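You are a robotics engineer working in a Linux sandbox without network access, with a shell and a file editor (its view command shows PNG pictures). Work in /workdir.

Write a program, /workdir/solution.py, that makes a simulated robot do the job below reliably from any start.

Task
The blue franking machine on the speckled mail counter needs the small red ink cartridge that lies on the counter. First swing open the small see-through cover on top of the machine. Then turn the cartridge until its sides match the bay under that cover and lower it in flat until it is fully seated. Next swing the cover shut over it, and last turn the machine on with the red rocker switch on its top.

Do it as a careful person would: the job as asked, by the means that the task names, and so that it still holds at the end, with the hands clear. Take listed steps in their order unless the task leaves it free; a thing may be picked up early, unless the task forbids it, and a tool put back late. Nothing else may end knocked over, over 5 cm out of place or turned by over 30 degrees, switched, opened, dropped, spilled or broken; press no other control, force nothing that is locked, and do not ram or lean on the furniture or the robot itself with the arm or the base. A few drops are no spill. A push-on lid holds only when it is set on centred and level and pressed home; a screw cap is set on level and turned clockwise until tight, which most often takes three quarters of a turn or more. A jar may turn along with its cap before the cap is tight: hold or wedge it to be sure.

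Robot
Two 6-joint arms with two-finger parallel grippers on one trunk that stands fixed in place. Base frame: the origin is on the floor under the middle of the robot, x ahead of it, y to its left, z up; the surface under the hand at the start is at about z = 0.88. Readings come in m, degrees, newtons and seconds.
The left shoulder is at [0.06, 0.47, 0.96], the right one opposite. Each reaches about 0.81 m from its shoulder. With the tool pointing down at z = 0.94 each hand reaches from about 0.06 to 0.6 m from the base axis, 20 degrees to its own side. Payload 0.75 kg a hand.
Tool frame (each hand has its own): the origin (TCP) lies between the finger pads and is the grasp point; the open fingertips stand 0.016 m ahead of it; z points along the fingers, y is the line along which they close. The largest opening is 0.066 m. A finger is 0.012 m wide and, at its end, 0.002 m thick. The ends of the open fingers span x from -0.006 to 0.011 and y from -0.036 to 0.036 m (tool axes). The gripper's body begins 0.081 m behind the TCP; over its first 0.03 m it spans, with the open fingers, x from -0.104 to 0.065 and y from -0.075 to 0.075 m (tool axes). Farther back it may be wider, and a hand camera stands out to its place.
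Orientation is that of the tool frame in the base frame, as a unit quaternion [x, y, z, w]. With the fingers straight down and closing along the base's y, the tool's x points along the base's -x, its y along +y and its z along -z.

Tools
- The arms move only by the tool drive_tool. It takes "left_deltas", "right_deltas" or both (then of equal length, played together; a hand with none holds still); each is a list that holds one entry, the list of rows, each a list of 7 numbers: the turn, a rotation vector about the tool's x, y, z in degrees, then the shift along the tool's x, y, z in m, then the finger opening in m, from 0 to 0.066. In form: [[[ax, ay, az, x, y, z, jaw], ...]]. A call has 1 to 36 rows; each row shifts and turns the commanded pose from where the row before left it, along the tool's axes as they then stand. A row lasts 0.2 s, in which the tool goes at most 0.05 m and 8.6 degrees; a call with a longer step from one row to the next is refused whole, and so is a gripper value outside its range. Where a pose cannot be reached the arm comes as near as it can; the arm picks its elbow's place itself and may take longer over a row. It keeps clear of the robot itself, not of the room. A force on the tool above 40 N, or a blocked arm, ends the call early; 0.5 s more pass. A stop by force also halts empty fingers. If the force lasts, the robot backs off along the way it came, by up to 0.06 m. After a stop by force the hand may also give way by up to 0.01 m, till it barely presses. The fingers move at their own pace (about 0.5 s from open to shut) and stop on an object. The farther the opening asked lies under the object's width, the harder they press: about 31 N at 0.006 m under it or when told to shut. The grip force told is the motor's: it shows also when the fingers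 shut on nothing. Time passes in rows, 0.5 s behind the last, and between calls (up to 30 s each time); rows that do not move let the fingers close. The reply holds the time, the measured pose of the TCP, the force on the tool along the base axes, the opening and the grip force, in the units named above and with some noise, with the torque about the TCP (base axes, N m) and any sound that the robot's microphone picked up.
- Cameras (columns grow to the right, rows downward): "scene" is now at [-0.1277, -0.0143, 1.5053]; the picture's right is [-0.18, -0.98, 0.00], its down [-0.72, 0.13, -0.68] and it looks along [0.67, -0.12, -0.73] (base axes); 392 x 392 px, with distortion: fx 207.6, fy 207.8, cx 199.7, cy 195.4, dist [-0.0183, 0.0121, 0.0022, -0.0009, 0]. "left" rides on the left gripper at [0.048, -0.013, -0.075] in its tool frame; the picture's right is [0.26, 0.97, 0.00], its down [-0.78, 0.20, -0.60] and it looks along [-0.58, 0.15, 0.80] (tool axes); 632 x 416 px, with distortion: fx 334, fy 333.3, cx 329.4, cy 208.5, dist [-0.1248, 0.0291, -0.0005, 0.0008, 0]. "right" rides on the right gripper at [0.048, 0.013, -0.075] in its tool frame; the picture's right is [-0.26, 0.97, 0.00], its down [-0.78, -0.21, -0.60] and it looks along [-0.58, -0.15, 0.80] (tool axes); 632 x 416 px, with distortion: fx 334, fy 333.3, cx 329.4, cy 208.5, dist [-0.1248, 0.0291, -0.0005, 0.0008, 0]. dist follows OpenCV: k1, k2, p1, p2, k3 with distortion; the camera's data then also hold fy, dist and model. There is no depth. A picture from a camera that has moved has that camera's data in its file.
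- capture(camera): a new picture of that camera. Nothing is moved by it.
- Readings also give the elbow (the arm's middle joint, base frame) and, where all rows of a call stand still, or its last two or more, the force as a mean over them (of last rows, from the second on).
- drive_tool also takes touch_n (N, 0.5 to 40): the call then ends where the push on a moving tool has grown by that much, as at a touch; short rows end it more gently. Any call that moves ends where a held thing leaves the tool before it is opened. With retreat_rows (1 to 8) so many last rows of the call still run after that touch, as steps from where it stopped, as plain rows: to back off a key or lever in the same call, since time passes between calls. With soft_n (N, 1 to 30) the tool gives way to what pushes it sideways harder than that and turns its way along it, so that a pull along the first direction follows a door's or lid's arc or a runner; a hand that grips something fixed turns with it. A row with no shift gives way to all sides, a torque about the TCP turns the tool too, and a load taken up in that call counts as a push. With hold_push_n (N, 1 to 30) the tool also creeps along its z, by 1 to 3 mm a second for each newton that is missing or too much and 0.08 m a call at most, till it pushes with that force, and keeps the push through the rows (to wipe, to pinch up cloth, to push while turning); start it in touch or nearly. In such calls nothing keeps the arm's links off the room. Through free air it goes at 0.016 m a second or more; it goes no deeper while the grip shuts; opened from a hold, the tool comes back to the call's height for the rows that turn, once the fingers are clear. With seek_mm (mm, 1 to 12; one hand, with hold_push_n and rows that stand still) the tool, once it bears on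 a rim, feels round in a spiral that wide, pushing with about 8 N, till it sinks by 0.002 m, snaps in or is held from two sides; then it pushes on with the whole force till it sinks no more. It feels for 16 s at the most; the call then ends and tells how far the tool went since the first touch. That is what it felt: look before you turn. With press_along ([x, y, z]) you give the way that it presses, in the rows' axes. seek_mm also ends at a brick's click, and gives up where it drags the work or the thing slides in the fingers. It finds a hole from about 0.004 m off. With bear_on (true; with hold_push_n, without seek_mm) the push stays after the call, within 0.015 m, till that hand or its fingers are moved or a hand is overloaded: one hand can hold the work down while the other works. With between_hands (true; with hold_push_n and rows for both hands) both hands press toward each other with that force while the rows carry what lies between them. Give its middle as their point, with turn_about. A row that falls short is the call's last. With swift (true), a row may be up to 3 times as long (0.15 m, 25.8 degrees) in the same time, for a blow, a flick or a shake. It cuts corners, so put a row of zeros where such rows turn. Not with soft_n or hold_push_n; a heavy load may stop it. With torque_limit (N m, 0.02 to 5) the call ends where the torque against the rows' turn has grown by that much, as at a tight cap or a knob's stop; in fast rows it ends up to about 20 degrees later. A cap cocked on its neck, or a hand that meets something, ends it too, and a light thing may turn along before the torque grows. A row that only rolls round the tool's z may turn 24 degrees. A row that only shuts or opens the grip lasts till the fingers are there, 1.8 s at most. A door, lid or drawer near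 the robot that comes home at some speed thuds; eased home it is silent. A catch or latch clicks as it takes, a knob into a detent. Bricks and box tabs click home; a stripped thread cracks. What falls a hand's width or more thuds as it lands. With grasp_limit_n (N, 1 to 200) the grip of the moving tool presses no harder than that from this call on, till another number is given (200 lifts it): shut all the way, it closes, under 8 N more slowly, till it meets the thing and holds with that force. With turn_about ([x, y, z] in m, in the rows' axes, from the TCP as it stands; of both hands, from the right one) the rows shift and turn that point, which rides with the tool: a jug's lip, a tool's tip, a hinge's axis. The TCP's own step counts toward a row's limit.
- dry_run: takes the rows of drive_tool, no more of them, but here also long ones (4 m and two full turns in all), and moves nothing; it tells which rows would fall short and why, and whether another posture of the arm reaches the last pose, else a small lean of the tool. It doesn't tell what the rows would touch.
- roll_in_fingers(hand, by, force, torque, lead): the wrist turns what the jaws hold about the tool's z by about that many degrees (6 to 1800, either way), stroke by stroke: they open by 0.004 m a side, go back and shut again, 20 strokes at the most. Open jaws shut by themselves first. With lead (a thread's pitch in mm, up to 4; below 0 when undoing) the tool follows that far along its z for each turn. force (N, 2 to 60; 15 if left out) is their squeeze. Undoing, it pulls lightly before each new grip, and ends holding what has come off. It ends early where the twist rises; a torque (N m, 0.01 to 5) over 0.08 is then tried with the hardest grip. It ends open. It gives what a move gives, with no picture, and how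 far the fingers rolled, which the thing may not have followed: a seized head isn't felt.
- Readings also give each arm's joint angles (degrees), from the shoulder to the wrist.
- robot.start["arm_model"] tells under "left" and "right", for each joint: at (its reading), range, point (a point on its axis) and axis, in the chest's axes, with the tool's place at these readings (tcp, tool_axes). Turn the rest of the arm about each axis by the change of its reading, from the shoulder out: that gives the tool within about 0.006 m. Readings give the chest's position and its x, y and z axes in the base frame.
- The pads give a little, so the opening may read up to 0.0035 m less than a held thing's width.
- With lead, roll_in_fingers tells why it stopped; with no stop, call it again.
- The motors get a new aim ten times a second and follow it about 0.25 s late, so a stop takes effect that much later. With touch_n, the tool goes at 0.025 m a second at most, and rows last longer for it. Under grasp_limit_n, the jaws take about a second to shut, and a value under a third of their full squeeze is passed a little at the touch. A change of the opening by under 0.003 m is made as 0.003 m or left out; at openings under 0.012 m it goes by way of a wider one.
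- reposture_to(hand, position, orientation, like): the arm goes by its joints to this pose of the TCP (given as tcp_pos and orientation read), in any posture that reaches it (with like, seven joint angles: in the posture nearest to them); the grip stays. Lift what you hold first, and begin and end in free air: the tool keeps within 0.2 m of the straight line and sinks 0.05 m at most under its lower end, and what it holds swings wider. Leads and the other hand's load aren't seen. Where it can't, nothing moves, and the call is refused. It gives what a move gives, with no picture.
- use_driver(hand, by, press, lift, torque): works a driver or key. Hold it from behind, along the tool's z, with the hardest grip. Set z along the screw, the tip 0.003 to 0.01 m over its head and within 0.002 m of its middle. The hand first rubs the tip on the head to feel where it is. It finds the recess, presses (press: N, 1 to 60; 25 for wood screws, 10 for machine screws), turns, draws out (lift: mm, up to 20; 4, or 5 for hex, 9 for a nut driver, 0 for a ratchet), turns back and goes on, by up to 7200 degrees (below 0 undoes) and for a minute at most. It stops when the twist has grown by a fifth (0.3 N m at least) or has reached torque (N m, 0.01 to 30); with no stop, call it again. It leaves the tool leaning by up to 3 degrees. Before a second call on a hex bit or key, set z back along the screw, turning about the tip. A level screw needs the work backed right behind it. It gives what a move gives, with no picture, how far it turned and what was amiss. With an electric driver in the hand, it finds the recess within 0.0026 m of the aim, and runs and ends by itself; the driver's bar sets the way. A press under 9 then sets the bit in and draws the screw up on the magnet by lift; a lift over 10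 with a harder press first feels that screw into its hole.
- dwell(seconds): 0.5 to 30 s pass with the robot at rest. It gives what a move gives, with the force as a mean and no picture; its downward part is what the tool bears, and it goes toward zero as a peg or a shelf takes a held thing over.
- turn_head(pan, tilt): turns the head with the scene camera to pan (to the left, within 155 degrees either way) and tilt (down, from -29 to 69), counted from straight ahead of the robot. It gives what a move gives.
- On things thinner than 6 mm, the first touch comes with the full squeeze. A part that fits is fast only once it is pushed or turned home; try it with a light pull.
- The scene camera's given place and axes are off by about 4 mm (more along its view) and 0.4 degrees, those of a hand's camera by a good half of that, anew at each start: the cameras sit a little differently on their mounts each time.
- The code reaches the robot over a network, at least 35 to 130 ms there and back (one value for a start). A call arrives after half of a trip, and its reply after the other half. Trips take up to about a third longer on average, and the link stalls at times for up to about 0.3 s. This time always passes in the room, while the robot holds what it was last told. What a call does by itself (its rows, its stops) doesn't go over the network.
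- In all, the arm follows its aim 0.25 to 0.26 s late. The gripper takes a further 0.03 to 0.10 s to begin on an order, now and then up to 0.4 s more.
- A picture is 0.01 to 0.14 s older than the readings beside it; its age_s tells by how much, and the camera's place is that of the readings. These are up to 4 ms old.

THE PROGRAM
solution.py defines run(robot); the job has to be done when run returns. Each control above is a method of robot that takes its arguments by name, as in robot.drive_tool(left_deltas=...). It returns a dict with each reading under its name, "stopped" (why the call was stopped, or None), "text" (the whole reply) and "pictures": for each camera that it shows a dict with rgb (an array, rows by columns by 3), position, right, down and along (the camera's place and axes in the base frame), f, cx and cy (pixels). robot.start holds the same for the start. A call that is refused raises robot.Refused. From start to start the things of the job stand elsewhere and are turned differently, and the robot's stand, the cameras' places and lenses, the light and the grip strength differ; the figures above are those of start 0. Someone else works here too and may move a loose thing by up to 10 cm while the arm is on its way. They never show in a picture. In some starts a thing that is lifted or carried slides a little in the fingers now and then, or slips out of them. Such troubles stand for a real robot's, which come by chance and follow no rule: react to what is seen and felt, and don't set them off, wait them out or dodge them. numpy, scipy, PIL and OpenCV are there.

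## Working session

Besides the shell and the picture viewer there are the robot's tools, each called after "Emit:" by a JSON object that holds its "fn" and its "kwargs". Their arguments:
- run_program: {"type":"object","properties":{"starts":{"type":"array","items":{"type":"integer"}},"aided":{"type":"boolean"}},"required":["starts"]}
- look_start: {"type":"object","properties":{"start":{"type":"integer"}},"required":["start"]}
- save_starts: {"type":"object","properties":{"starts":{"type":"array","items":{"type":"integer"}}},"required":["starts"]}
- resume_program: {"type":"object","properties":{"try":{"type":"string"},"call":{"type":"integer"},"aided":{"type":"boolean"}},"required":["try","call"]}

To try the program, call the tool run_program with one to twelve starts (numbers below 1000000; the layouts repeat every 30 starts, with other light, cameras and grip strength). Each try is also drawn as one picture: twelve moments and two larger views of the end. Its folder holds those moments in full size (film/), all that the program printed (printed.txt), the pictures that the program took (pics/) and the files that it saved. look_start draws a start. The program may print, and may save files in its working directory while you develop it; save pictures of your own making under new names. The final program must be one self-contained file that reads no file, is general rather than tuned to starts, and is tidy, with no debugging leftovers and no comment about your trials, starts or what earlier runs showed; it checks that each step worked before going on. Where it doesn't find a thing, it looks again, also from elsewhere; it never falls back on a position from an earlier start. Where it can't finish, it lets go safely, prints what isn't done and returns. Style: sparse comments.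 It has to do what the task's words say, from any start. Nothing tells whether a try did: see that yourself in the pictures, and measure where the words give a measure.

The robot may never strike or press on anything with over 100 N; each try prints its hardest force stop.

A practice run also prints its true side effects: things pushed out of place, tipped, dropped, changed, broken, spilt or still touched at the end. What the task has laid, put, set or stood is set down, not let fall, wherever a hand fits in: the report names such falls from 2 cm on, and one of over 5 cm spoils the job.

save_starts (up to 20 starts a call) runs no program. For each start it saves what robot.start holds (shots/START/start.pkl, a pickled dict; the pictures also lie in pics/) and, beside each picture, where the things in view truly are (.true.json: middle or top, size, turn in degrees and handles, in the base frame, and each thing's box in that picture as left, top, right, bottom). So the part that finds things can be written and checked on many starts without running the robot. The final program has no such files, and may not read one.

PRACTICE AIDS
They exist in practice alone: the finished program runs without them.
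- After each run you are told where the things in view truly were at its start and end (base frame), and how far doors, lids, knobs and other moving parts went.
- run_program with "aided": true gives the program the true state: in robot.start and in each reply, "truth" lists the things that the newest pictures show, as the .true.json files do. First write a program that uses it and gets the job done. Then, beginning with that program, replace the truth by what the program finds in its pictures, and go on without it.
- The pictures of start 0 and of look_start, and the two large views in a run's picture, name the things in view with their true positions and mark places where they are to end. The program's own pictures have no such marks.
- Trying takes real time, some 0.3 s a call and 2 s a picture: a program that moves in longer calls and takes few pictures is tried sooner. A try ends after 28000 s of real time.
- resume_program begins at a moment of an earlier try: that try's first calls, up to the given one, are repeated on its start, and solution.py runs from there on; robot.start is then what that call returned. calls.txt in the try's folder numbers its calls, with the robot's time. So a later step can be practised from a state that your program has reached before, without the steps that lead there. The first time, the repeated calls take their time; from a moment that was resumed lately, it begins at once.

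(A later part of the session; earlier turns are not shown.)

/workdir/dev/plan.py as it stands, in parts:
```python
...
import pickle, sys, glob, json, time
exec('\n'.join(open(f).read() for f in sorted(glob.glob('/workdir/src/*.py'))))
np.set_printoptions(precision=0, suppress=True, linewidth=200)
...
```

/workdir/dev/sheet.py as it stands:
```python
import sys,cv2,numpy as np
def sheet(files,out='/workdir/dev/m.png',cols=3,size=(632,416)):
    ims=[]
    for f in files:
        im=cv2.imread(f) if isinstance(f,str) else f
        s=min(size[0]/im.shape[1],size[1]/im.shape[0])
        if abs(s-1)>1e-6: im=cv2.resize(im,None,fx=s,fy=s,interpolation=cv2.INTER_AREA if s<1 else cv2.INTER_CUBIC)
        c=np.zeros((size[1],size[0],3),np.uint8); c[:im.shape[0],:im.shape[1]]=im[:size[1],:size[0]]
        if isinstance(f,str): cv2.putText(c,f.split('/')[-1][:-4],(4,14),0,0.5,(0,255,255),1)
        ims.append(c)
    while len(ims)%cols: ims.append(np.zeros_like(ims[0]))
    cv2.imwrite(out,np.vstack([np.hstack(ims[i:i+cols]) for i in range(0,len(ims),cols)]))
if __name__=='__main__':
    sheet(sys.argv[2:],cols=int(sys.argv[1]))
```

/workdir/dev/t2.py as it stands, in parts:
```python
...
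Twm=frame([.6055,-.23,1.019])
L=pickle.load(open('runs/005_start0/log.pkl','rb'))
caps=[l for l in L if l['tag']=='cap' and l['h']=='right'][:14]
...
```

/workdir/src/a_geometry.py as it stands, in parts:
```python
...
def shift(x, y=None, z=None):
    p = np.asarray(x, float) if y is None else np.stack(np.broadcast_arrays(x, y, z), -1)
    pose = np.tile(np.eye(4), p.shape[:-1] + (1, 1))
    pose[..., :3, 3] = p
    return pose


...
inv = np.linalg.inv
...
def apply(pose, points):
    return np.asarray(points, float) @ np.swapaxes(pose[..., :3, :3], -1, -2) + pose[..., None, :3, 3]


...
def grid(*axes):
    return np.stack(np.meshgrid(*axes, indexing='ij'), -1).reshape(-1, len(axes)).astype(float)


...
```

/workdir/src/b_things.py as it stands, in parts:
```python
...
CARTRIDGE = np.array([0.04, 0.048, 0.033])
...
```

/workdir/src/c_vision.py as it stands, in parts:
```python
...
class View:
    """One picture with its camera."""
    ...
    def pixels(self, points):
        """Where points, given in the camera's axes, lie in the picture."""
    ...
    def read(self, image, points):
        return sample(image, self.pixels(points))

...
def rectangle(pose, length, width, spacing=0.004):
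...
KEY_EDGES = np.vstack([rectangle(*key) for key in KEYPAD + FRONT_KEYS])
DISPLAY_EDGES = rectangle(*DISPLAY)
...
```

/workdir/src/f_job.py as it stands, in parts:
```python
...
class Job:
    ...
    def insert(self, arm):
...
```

Emit:
{"fn": "run_program", "kwargs": {"starts": [1], "aided": true}}

```text
start 1: the program ran to its end; ended at 235 s after 184 calls; force stops 0; side effects: none; picture: runs/007_start1/film.png
truly, at the start (base frame, m): franker ink cover middle [0.552, -0.18, 1.058], turned to -0.0 degrees (shut 0.0, open 100.0); franker ink cartridge middle [0.263, 0.035, 0.896], turned -41.0 degrees; franker ink bay top [0.555, -0.18, 1.019], turned -90.0 degrees; tax notice middle [0.4, -0.45, 0.88], its own corners [[0.257, -0.347, 0.881], [0.265, -0.563, 0.881], [0.543, -0.553, 0.88], [0.536, -0.337, 0.88]], 100% lying open; franking machine refill key middle [0.444, -0.22, 0.991], slid to -0.0 (shut 0.0, open 0.002); franking machine priority key middle [0.444, -0.17, 0.991], slid to -0.0 (shut 0.0, open 0.002); outgoing post tray middle [0.38, -0.76, 0.905], turned -90.0 degrees; annual accounts middle [0.53, -0.76, 0.998], turned -90.0 degrees; franking machine large key middle [0.444, -0.125, 0.991], slid to -0.0 (shut 0.0, open 0.002); audit report middle [0.572, -0.76, 0.998], turned -90.0 degrees; franking machine letter key middle [0.444, -0.08, 0.991], slid to -0.0 (shut 0.0, open 0.002)
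truly, at the end (base frame, m): franker ink cover middle [0.587, -0.18, 1.088], turned to 100.0 degrees (shut 0.0, open 100.0); franker ink cartridge middle [0.557, -0.181, 1.036], turned -92.0 degrees; franker ink bay top [0.555, -0.18, 1.019], turned -90.0 degrees; tax notice middle [0.4, -0.45, 0.88], its own corners [[0.257, -0.347, 0.881], [0.265, -0.563, 0.881], [0.543, -0.553, 0.88], [0.536, -0.337, 0.88]], 100% lying open; franking machine refill key middle [0.444, -0.22, 0.991], slid to -0.0 (shut 0.0, open 0.002); franking machine priority key middle [0.444, -0.17, 0.991], slid to -0.0 (shut 0.0, open 0.002); outgoing post tray middle [0.38, -0.76, 0.905], turned -90.0 degrees; annual accounts middle [0.53, -0.76, 0.998], turned -90.0 degrees; franking machine large key middle [0.444, -0.125, 0.991], slid to -0.0 (shut 0.0, open 0.002); audit report middle [0.572, -0.76, 0.998], turned -90.0 degrees; franking machine letter key middle [0.444, -0.08, 0.991], slid to -0.0 (shut 0.0, open 0.002)
truly, parts that move: franker ink cover turns from 0 (shut) to 100 (open) degrees: -0 at the start, -0 to 100 on the way, 100 at the end; franking machine refill key slides from 0 (shut) to 2 (open) mm: -0 at the start, -0 to -0 on the way, -0 at the end; franking machine priority key slides from 0 (shut) to 2 (open) mm: -0 at the start, -0 to -0 on the way, -0 at the end; franking machine large key slides from 0 (shut) to 2 (open) mm: -0 at the start, -0 to -0 on the way, -0 at the end; franking machine letter key slides from 0 (shut) to 2 (open) mm: -0 at the start, -0 to -0 on the way, -0 at the end; second mail drawer slides from 0 (shut) to 390 (open) mm: 0 at the start, 0 to 0 on the way, 0 at the end; franking machine power switch turns from -12 (shut) to 12 (open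) degrees: -12 at the start, -12 to -12 on the way, -12 at the end; franking machine zero key slides from 0 (shut) to 2 (open) mm: -0 at the start, -0 to -0 on the way, -0 at the end
e_cartridge<load_cartridge
 69    98 ## TROUBLE the ink cartridge is not in sight @ locate_cartridge<load_cartridge
 71   102    trace miss [-0.3  0.9 -1.3] [ 0.1  0.2 -0.5] recover
 79   111 C[14] 0.37 sur 4.4 [-0.9  5.7 -0.4] [ -1.2 -15.6   2. ] see_cartridge<survey<locate_cartridge<load_cartridge
 79   111 C[14] 0.10 sur 3.0 [-12.7   1.4   4.6] [ 1.9 -0.4 -0.6] see_cartridge<survey<locate_cartridge<load_cartridge
 87   120 C[16] 0.47 sur 11.1 [  1.6 -24.4   3.9] [-4.3  7.6 -4.3] see_cartridge<survey<locate_cartridge<load_cartridge
 87   120 C[16] 0.10 sur 1.8 [-6.2  3.1  6.6] [-2.4  3.2 -2.3] see_cartridge<survey<locate_cartridge<load_cartridge
 89   122 ## TROUBLE the ink cartridge is not in sight @ locate_cartridge<load_cartridge
 91   125    trace miss [1.  0.2 2.2] [-0.1 -0.5  0.1] recover
 99   134 C[17] 0.07 sur 0.4 [1.  2.3 1.6] [-2.7 -0.3  2.7] see_cartridge<survey<locate_cartridge<load_cartridge
105   140 C[18] 0.45 sur 6.6 [-1.8 -6.7  4.7] [-4.6 18.2 -1.5] see_cartridge<survey<locate_cartridge<load_cartridge
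107   142 ## TROUBLE the ink cartridge is not in sight @ locate_cartridge<load_cartridge
109   145    trace miss [1.3 0.5 3. ] [-0.2 -0.7 -0.2] recover
123   159 ## TROUBLE the ink cartridge is not in sight @ locate_cartridge<load_cartridge
125   162    trace miss [ 0.8 -2.   2.8] [-0.1 -0.4 -0.2] recover
139   179 C[21] 0.33 sur 43.2 [28.2 39.  13.8] [-9.6  1.1 13. ] see_cartridge<survey<locate_cartridge<load_cartridge
139   179 C[21] 0.19 sur 1.9 [ 2.  -3.8  4.2] [-2.3  9.1 -0.9] see_cartridge<survey<locate_cartridge<load_cartridge
143   184 ## TROUBLE the ink cartridge is not in sight @ locate_cartridge<load_cartridge
145   187    trace miss [-1.  -0.1  2.4] [ 0.1  0.1 -0.2] recover
153   197 C[23] 0.42 sur 11.7 [-2.9 17.2  3.8] [-2.6 20.2  4.3] see_cartridge<survey<locate_cartridge<load_cartridge
161   205 C[25] 0.33 sur 10.8 [ 4.8 18.2  2.2] [  2.3 -18.   -2.4] see_cartridge<survey<locate_cartridge<load_cartridge
161   205 C[25] 0.17 sur 2.8 [-8.8  2.3  4.7] [ 5.7  3.2 -5.7] see_cartridge<survey<locate_cartridge<load_cartridge
165   209 ## TROUBLE the ink cartridge is not in sight @ locate_cartridge<load_cartridge
167   213    trace miss [-0.7  1.5 -0.6] [ 0.2  0.1 -0.5] recover
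181   228 ## TROUBLE the ink cartridge is not in sight @ locate_cartridge<load_cartridge
183   231    trace miss [ 0.4  1.2 -1. ] [ 0.2  0.  -0.8] recover
Not done: seat the cartridge, shut the cover, switch the machine on (the ink cartridge is not in sight).
```

```bash
cd /workdir; head -48 runs/007_start1/printed.txt | cut -c1-170; cat > dev/show.py <<'E'
import pickle,sys,cv2,numpy as np,glob,os
sys.path.insert(0,'/workdir/dev')
from sheet import sheet
exec('\n'.join(open(f).read() for f in sorted(glob.glob('/workdir/src/*.py'))))
def load(run):
    d=glob.glob(f'/workdir/runs/{int(run):03d}_*')[0]; L=pickle.load(open(d+'/log.pkl','rb'))
    for e in L: e['pic']['rgb']=cv2.cvtColor(cv2.imread(f"{d}/pics/{e['n']:03d}_{e['arm']}.png"),cv2.COLOR_BGR2RGB)
    return L
def box(im,v,pose,col):
    c=grid(*[[-.5,.5]]*3)*CARTRIDGE; u=v.pixels(apply(pose,c))
    for a,b in itertools.combinations(range(8),2):
        if (c[a]!=c[b]).sum()==1: cv2.line(im,tuple((u[a]*16).astype(int).tolist()),tuple((u[b]*16).astype(int).tolist()),col,1,cv2.LINE_AA,4)
def draw(e,i,over=True):
    im=cv2.cvtColor(e['pic']['rgb'],cv2.COLOR_RGB2BGR); v=View(e['pic'])
    for f in e['fits'][-1:] if over else []:
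        if f[0]=='cart': box(im,v,f[5],(255,128,0)); box(im,v,f[3],(0,255,0))
        else:
            for u in v.pixels(apply(f[3],np.vstack([KEY_EDGES,DISPLAY_EDGES])[:,0])): cv2.circle(im,tuple(np.round(u).astype(int).tolist()),1,(0,255,0),-1)
    cv2.putText(im,f"{i} {e['tag'][:40]}",(4,16),0,0.55,(0,255,255),2); return im
if __name__=='__main__':
    c=int(sys.argv[1]); ims=[]
    for a in sys.argv[2:]:
        if ':' in a: r,a=a.split(':'); L=load(r)
        ims.append(draw(L[int(a)],a))
    sheet(ims,cols=c,size=(632,416) if c<=3 else (474,312))
E
python3 dev/show.py 3 7:4 5 6 7 8 9 10 11 12
```

```text
  5    10 M[0] 250 sur 0.6 [-1.2 -1.   0.8] [  4.8 -14.    2. ] cov -0.0 sw -12.0 visit_machine<stance<open_cover
  5    10 STANCE the cover right pitch 70 head 8 cam top
  7    12 M[1] 209 sur 0.8 [ 0.3 -0.7 -0.1] [ 2.3 -0.3  4.1] cov -0.0 sw -12.0 align<open_cover
 10    17    trace miss [ 0.3  0.1 -1.5] [-0.1 -0.1  0.3] open_cover
 11    18    trace miss [ 0.1 -1.3 -2.1] [-0.2 -0.2  0.4] open_cover
 12    20 push 10 moved [ 0.5 -0.5 17.4] lag [0.25, 2.04, 0.71, 1.06, -0.15, -0.57] F [0.3, -1.2, -7.9]
 13    24    trace miss [-2.4  3.6  0.3] [0.3 0.2 0.2] open_cover
 17    30 M[2] 263 sur 0.3 [0.1 0.2 0.4] [-1.3  2.  -2.2] cov 100.0 sw -12.0 visit_machine<open_cover
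 17    30    bay_is_bare True
 20    36 C[3] 1.00 sur 0.7 [ 0.9 -4.2 -1. ] [-1.  -2.3  4. ] see_cartridge<survey<locate_cartridge<load_cartridge
 20    36 C[3] 1.00 sur 9.8 [ 1.6 -0.7 -0. ] [-0.1 -0.2 -4.4] see_cartridge<survey<locate_cartridge<load_cartridge
 20    36    cart right [262.5  38.  896.3] yaw 138.8 up 1.00 true [0.263, 0.035, 0.896] -41.0
 20    36 PICK right pitch 40 head 49 cam top span 0.048 [  74.2   20.9  101.2  -38.8   26.2 -124.6]
 22    41 C[4] 0.93 sur 10.1 [ 2.7 10.4 -0.6] [-5.  -2.  22.4] see_cartridge<pick<load_cartridge
 22    41 C[4] 0.91 sur 0.5 [ 0.1 -0.2  0.1] [0.  0.  1.9] see_cartridge<pick<load_cartridge
 22    41    cart right [266.7  35.4 896.6] yaw 138.4 up 1.00 true [0.263, 0.035, 0.896] -41.0
 23    44    trace miss [0.8 0.6 1.4] [ 0.   0.2 -0.4] pick
 24    45    trace miss [-0.9  1.8  1.7] [ 0.2  0.4 -0.1] settle
 25    46    trace miss [-0.2  0.5  0.4] [0.1 0.1 0.1] settle
 27    49    width 0.0469
 29    53 M[5] 199 sur 7.5 [-0.8 -0.1 -0.6] [-1.4 -6.3  5.6] cov 100.0 sw -12.0 align<insert<load_cartridge
 34    56 M[6] 200 sur 0.7 [-0.3  0.1  0.1] [ 0.1  0.1 -0. ] cov 100.0 sw -12.0 align<insert<load_cartridge
 35    56 C[7] 0.82 sur 1.7 [-1.  -7.5  0.3] [1.1 0.5 4.1] check_hold<insert<load_cartridge
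 35    56    hold True tip [-1.9 -0.5  1.6] pitch 32 head 1 cam top w 0.0469
 41    63 M[8] 170 sur 3.1 [-0.2  0.3 -0. ] [0.1 1.7 1.7] cov 100.0 sw -12.0 insert<load_cartridge
 42    63 C[9] 0.88 sur 0.5 [-0.9  1.  -0.4] [-0.1 -0.2 -0.3] check_hold<insert<load_cartridge
 42    63    hold True tip [-1.9 -0.3  1.9] pitch 34 head 3 cam top w 0.0469
 46    68    trace miss [-0.2 -0.6  2.4] [ 0.3  0.6 -0.3] insert
 50    74 M[10] 150 sur 0.3 [0.2 0.2 0.3] [-1.2 -0.2 -1.5] cov 100.0 sw -12.0 align<is_seated<load_cartridge
 52    75 M[11] 149 sur 0.1 [ 0. -0.  0.] [ 0.  -0.1  0.2] cov 100.0 sw -12.0 align<is_seated<load_cartridge
 53    75 M[12] 150 sur 0.0 [ 0. -0.  0.] [-0.  0.  0.] cov 100.0 sw -12.0 is_seated<load_cartridge
 53    75 C[12] 0.71 sur 19.7 [  4.3 -21.4  -0.1] [12.5  0.3 -2.1] is_seated<load_cartridge
 53    75 ## TROUBLE the cartridge is not seated @ load_cartridge
 55    79    trace miss [ 0.8 -1.1  5.2] [0.1 0.4 0.4] recover
 63    94 C[13] 0.00 sur 0.0 [-0.  0. -0.] [0. 0. 0.] see_cartridge<survey<locate_cartridge<load_cartridge
 69    98 ## TROUBLE the ink cartridge is not in sight @ locate_cartridge<load_cartridge
 71   102    trace miss [-0.3  0.9 -1.3] [ 0.1  0.2 -0.5] recover
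 79   111 C[14] 0.37 sur 4.4 [-0.9  5.7 -0.4] [ -1.2 -15.6   2. ] see_cartridge<survey<locate_cartridge<load_cartridge
 79   111 C[14] 0.10 sur 3.0 [-12.7   1.4   4.6] [ 1.9 -0.4 -0.6] see_cartridge<survey<locate_cartridge<load_cartridge
 87   120 C[16] 0.47 sur 11.1 [  1.6 -24.4   3.9] [-4.3  7.6 -4.3] see_cartridge<survey<locate_cartridge<load_cartridge
 87   120 C[16] 0.10 sur 1.8 [-6.2  3.1  6.6] [-2.4  3.2 -2.3] see_cartridge<survey<locate_cartridge<load_cartridge
 89   122 ## TROUBLE the ink cartridge is not in sight @ locate_cartridge<load_cartridge
 91   125    trace miss [1.  0.2 2.2] [-0.1 -0.5  0.1] recover
 99   134 C[17] 0.07 sur 0.4 [1.  2.3 1.6] [-2.7 -0.3  2.7] see_cartridge<survey<locate_cartridge<load_cartridge
105   140 C[18] 0.45 sur 6.6 [-1.8 -6.7  4.7] [-4.6 18.2 -1.5] see_cartridge<survey<locate_cartridge<load_cartridge
107   142 ## TROUBLE the ink cartridge is not in sight @ locate_cartridge<load_cartridge
109   145    trace miss [1.3 0.5 3. ] [-0.2 -0.7 -0.2] recover
123   159 ## TROUBLE the ink cartridge is not in sight @ locate_cartridge<load_cartridge[ WARN:0@0.358] global loadsave.cpp:275 findDecoder imread_('/workdir/runs/007_start1/pics/005_right.png'): can't open/read file: check file path/integrity
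Traceback (most recent call last):
  File "/workdir/dev/show.py", line 23, in <module>
    if ':' in a: r,a=a.split(':'); L=load(r)
                                     ~~~~^^^
  File "/workdir/dev/show.py", line 7, in load
    for e in L: e['pic']['rgb']=cv2.cvtColor(cv2.imread(f"{d}/pics/{e['n']:03d}_{e['arm']}.png"),cv2.COLOR_BGR2RGB)
                                ~~~~~~~~~~~~^^^^^^^^^^^^^^^^^^^^^^^^^^^^^^^^^^^^^^^^^^^^^^^^^^^^^^^^^^^^^^^^^^^^^^^
cv2.error: OpenCV(4.12.0) /io/opencv/modules/imgproc/src/color.cpp:199: error: (-215:Assertion failed) !_src.empty() in function 'cvtColor'
```

View /workdir/dev/m.png

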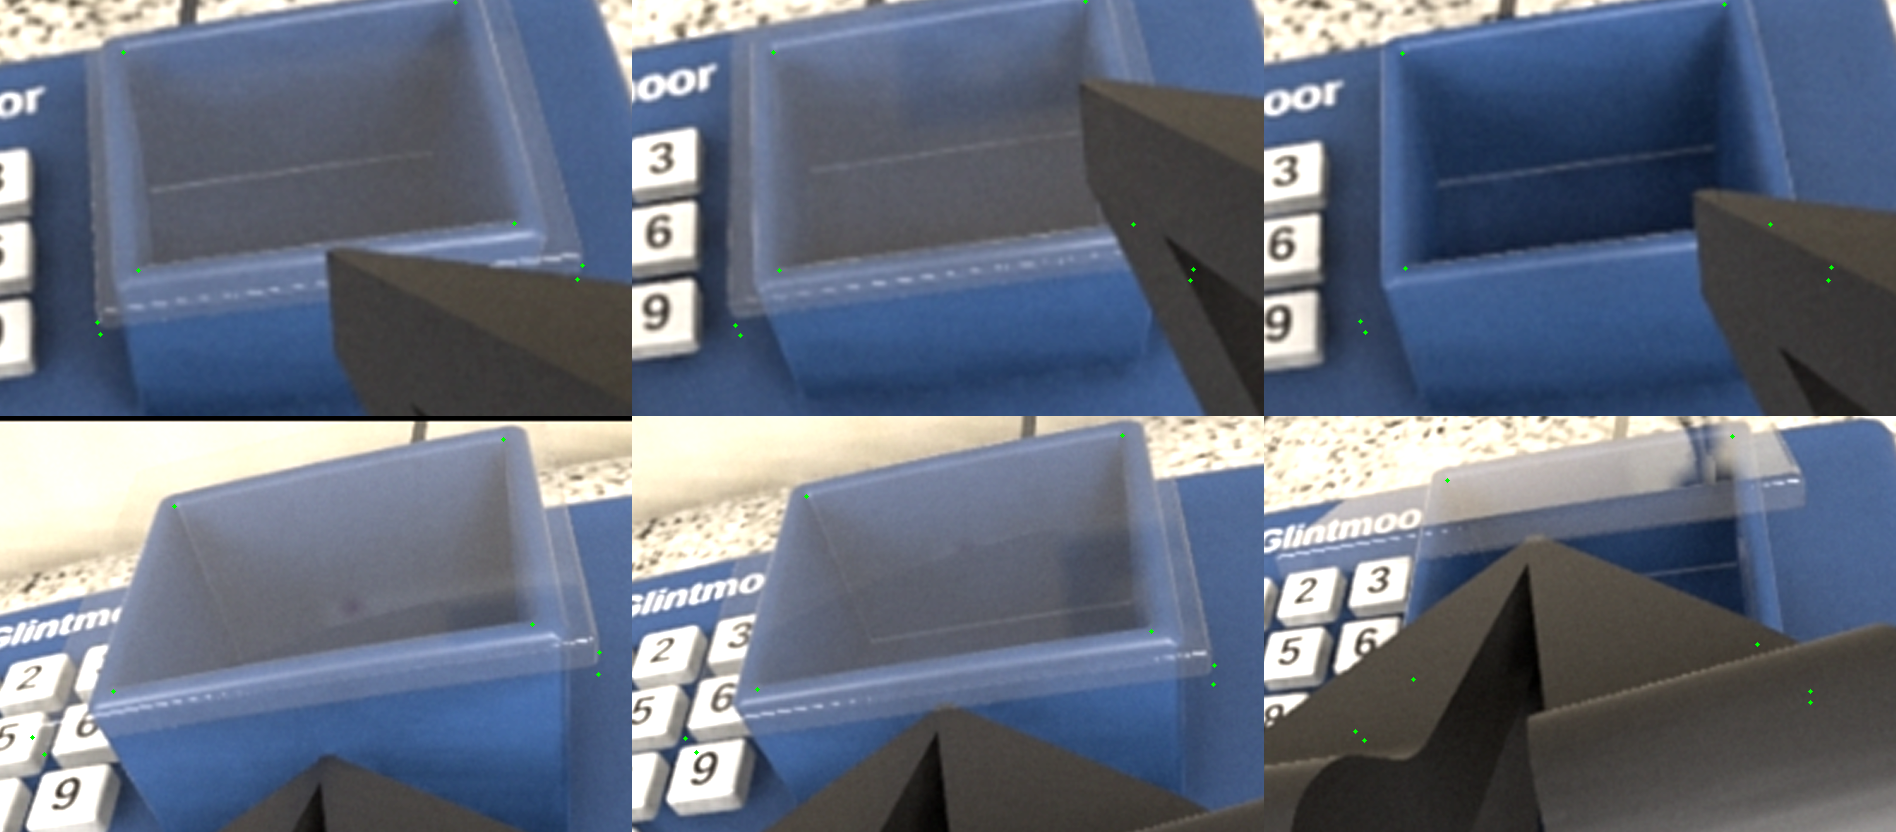

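```bash
cd /workdir; ls runs/007_start1/pics/*.png | head -12 | xargs -n1 basename | tr '\n' ' '; python3 - <<'E'
s=open('dev/show.py').read()
s=s.replace('''    for e in L: e['pic']['rgb']=cv2.cvtColor(cv2.imread(f"{d}/pics/{e['n']:03d}_{e['arm']}.png"),cv2.COLOR_BGR2RGB)''','''    F=[f for f in sorted(glob.glob(d+'/pics/*t.png')) if '/000_' not in f]; assert len(F)==len(L),(len(F),len(L))
    for e,f in zip(L,F): e['pic']['rgb']=cv2.cvtColor(cv2.imread(f),cv2.COLOR_BGR2RGB)''')
open('dev/show.py','w').write(s)
E
rm dev/m.png; python3 dev/show.py 3 7:3 4 6 7 9 12
```

```text
000_left.png 000_right.png 000_scene.png 001_scene.png 006_right.png 008_right.png 021_right.png 022_scene.png 025_right.png 028_right.png 037_right.png 042_right.png 
```

View /workdir/dev/m.png

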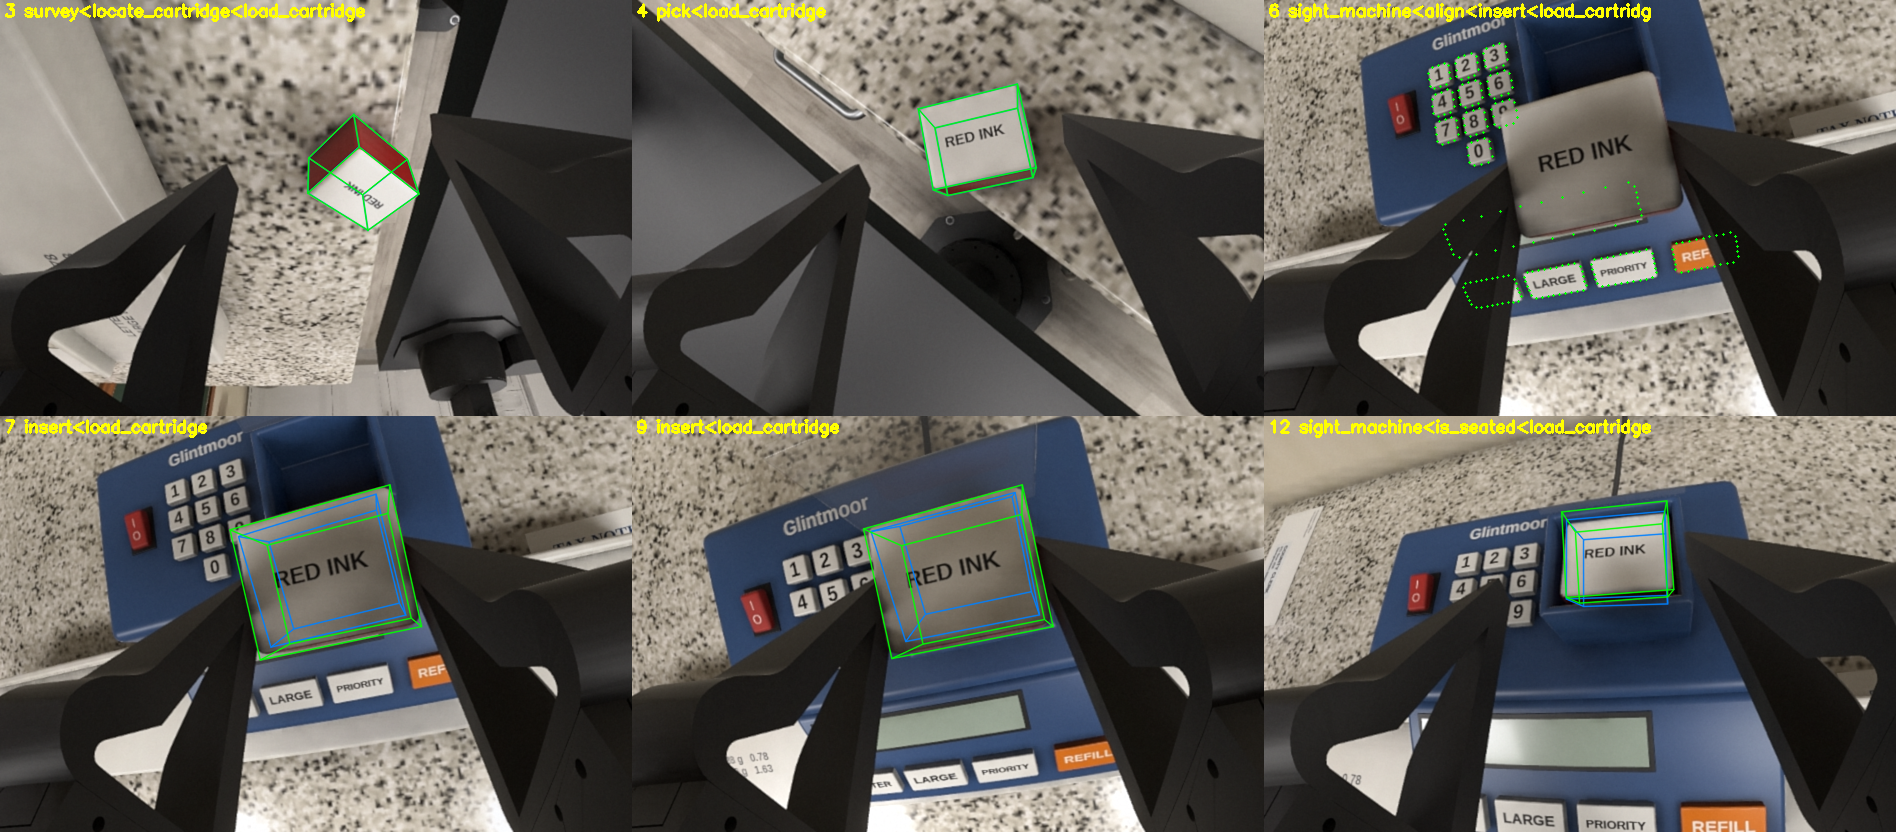

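```bash
cd /workdir; cat > /tmp/z.py <<'E'
import sys; sys.path.insert(0,'/workdir/dev')
from show import *
np.set_printoptions(precision=1,suppress=True)
L=load(7); ims=[]
for i in (7,9):
    e=L[i]; v=View(e['pic']); f=e['fits'][-1]; im=cv2.cvtColor(e['pic']['rgb'],cv2.COLOR_RGB2BGR)
    c=v.pixels(apply(f[3],[[0,0,.0165]]))[0]; s=4
    A=np.array([[s,0,470-s*c[0]],[0,s,420-s*c[1]]]); z=cv2.convertScaleAbs(cv2.warpAffine(im,A,(940,840),flags=cv2.INTER_CUBIC),alpha=1.7)
    E=rectangle(shift(0,0,.0165),.02,.024)
    for pose,col in ((f[3],(0,255,0)),(f[1],(0,0,255))):
        for u in v.pixels(apply(pose,E[:,0])): cv2.circle(z,tuple(np.round(u*s+A[:,2]).astype(int).tolist()),2,col,-1)
    ims.append(z); print(inv(f[3])[:3,3]*1e3, inv(f[1])[:3,3]*1e3, e['mount'][:3,3]*1e3)
sheet(ims,cols=2,size=(940,840))
E
python3 /tmp/z.py
```

```text
[ -8.9 -15.2 110.3] [-22.2 -12.9 112.5] [ 50.6  12.9 -79.6]
[-10.7 -16.7 110.2] [ -8.9 -15.2 110.3] [ 50.6  12.9 -79.6]
```

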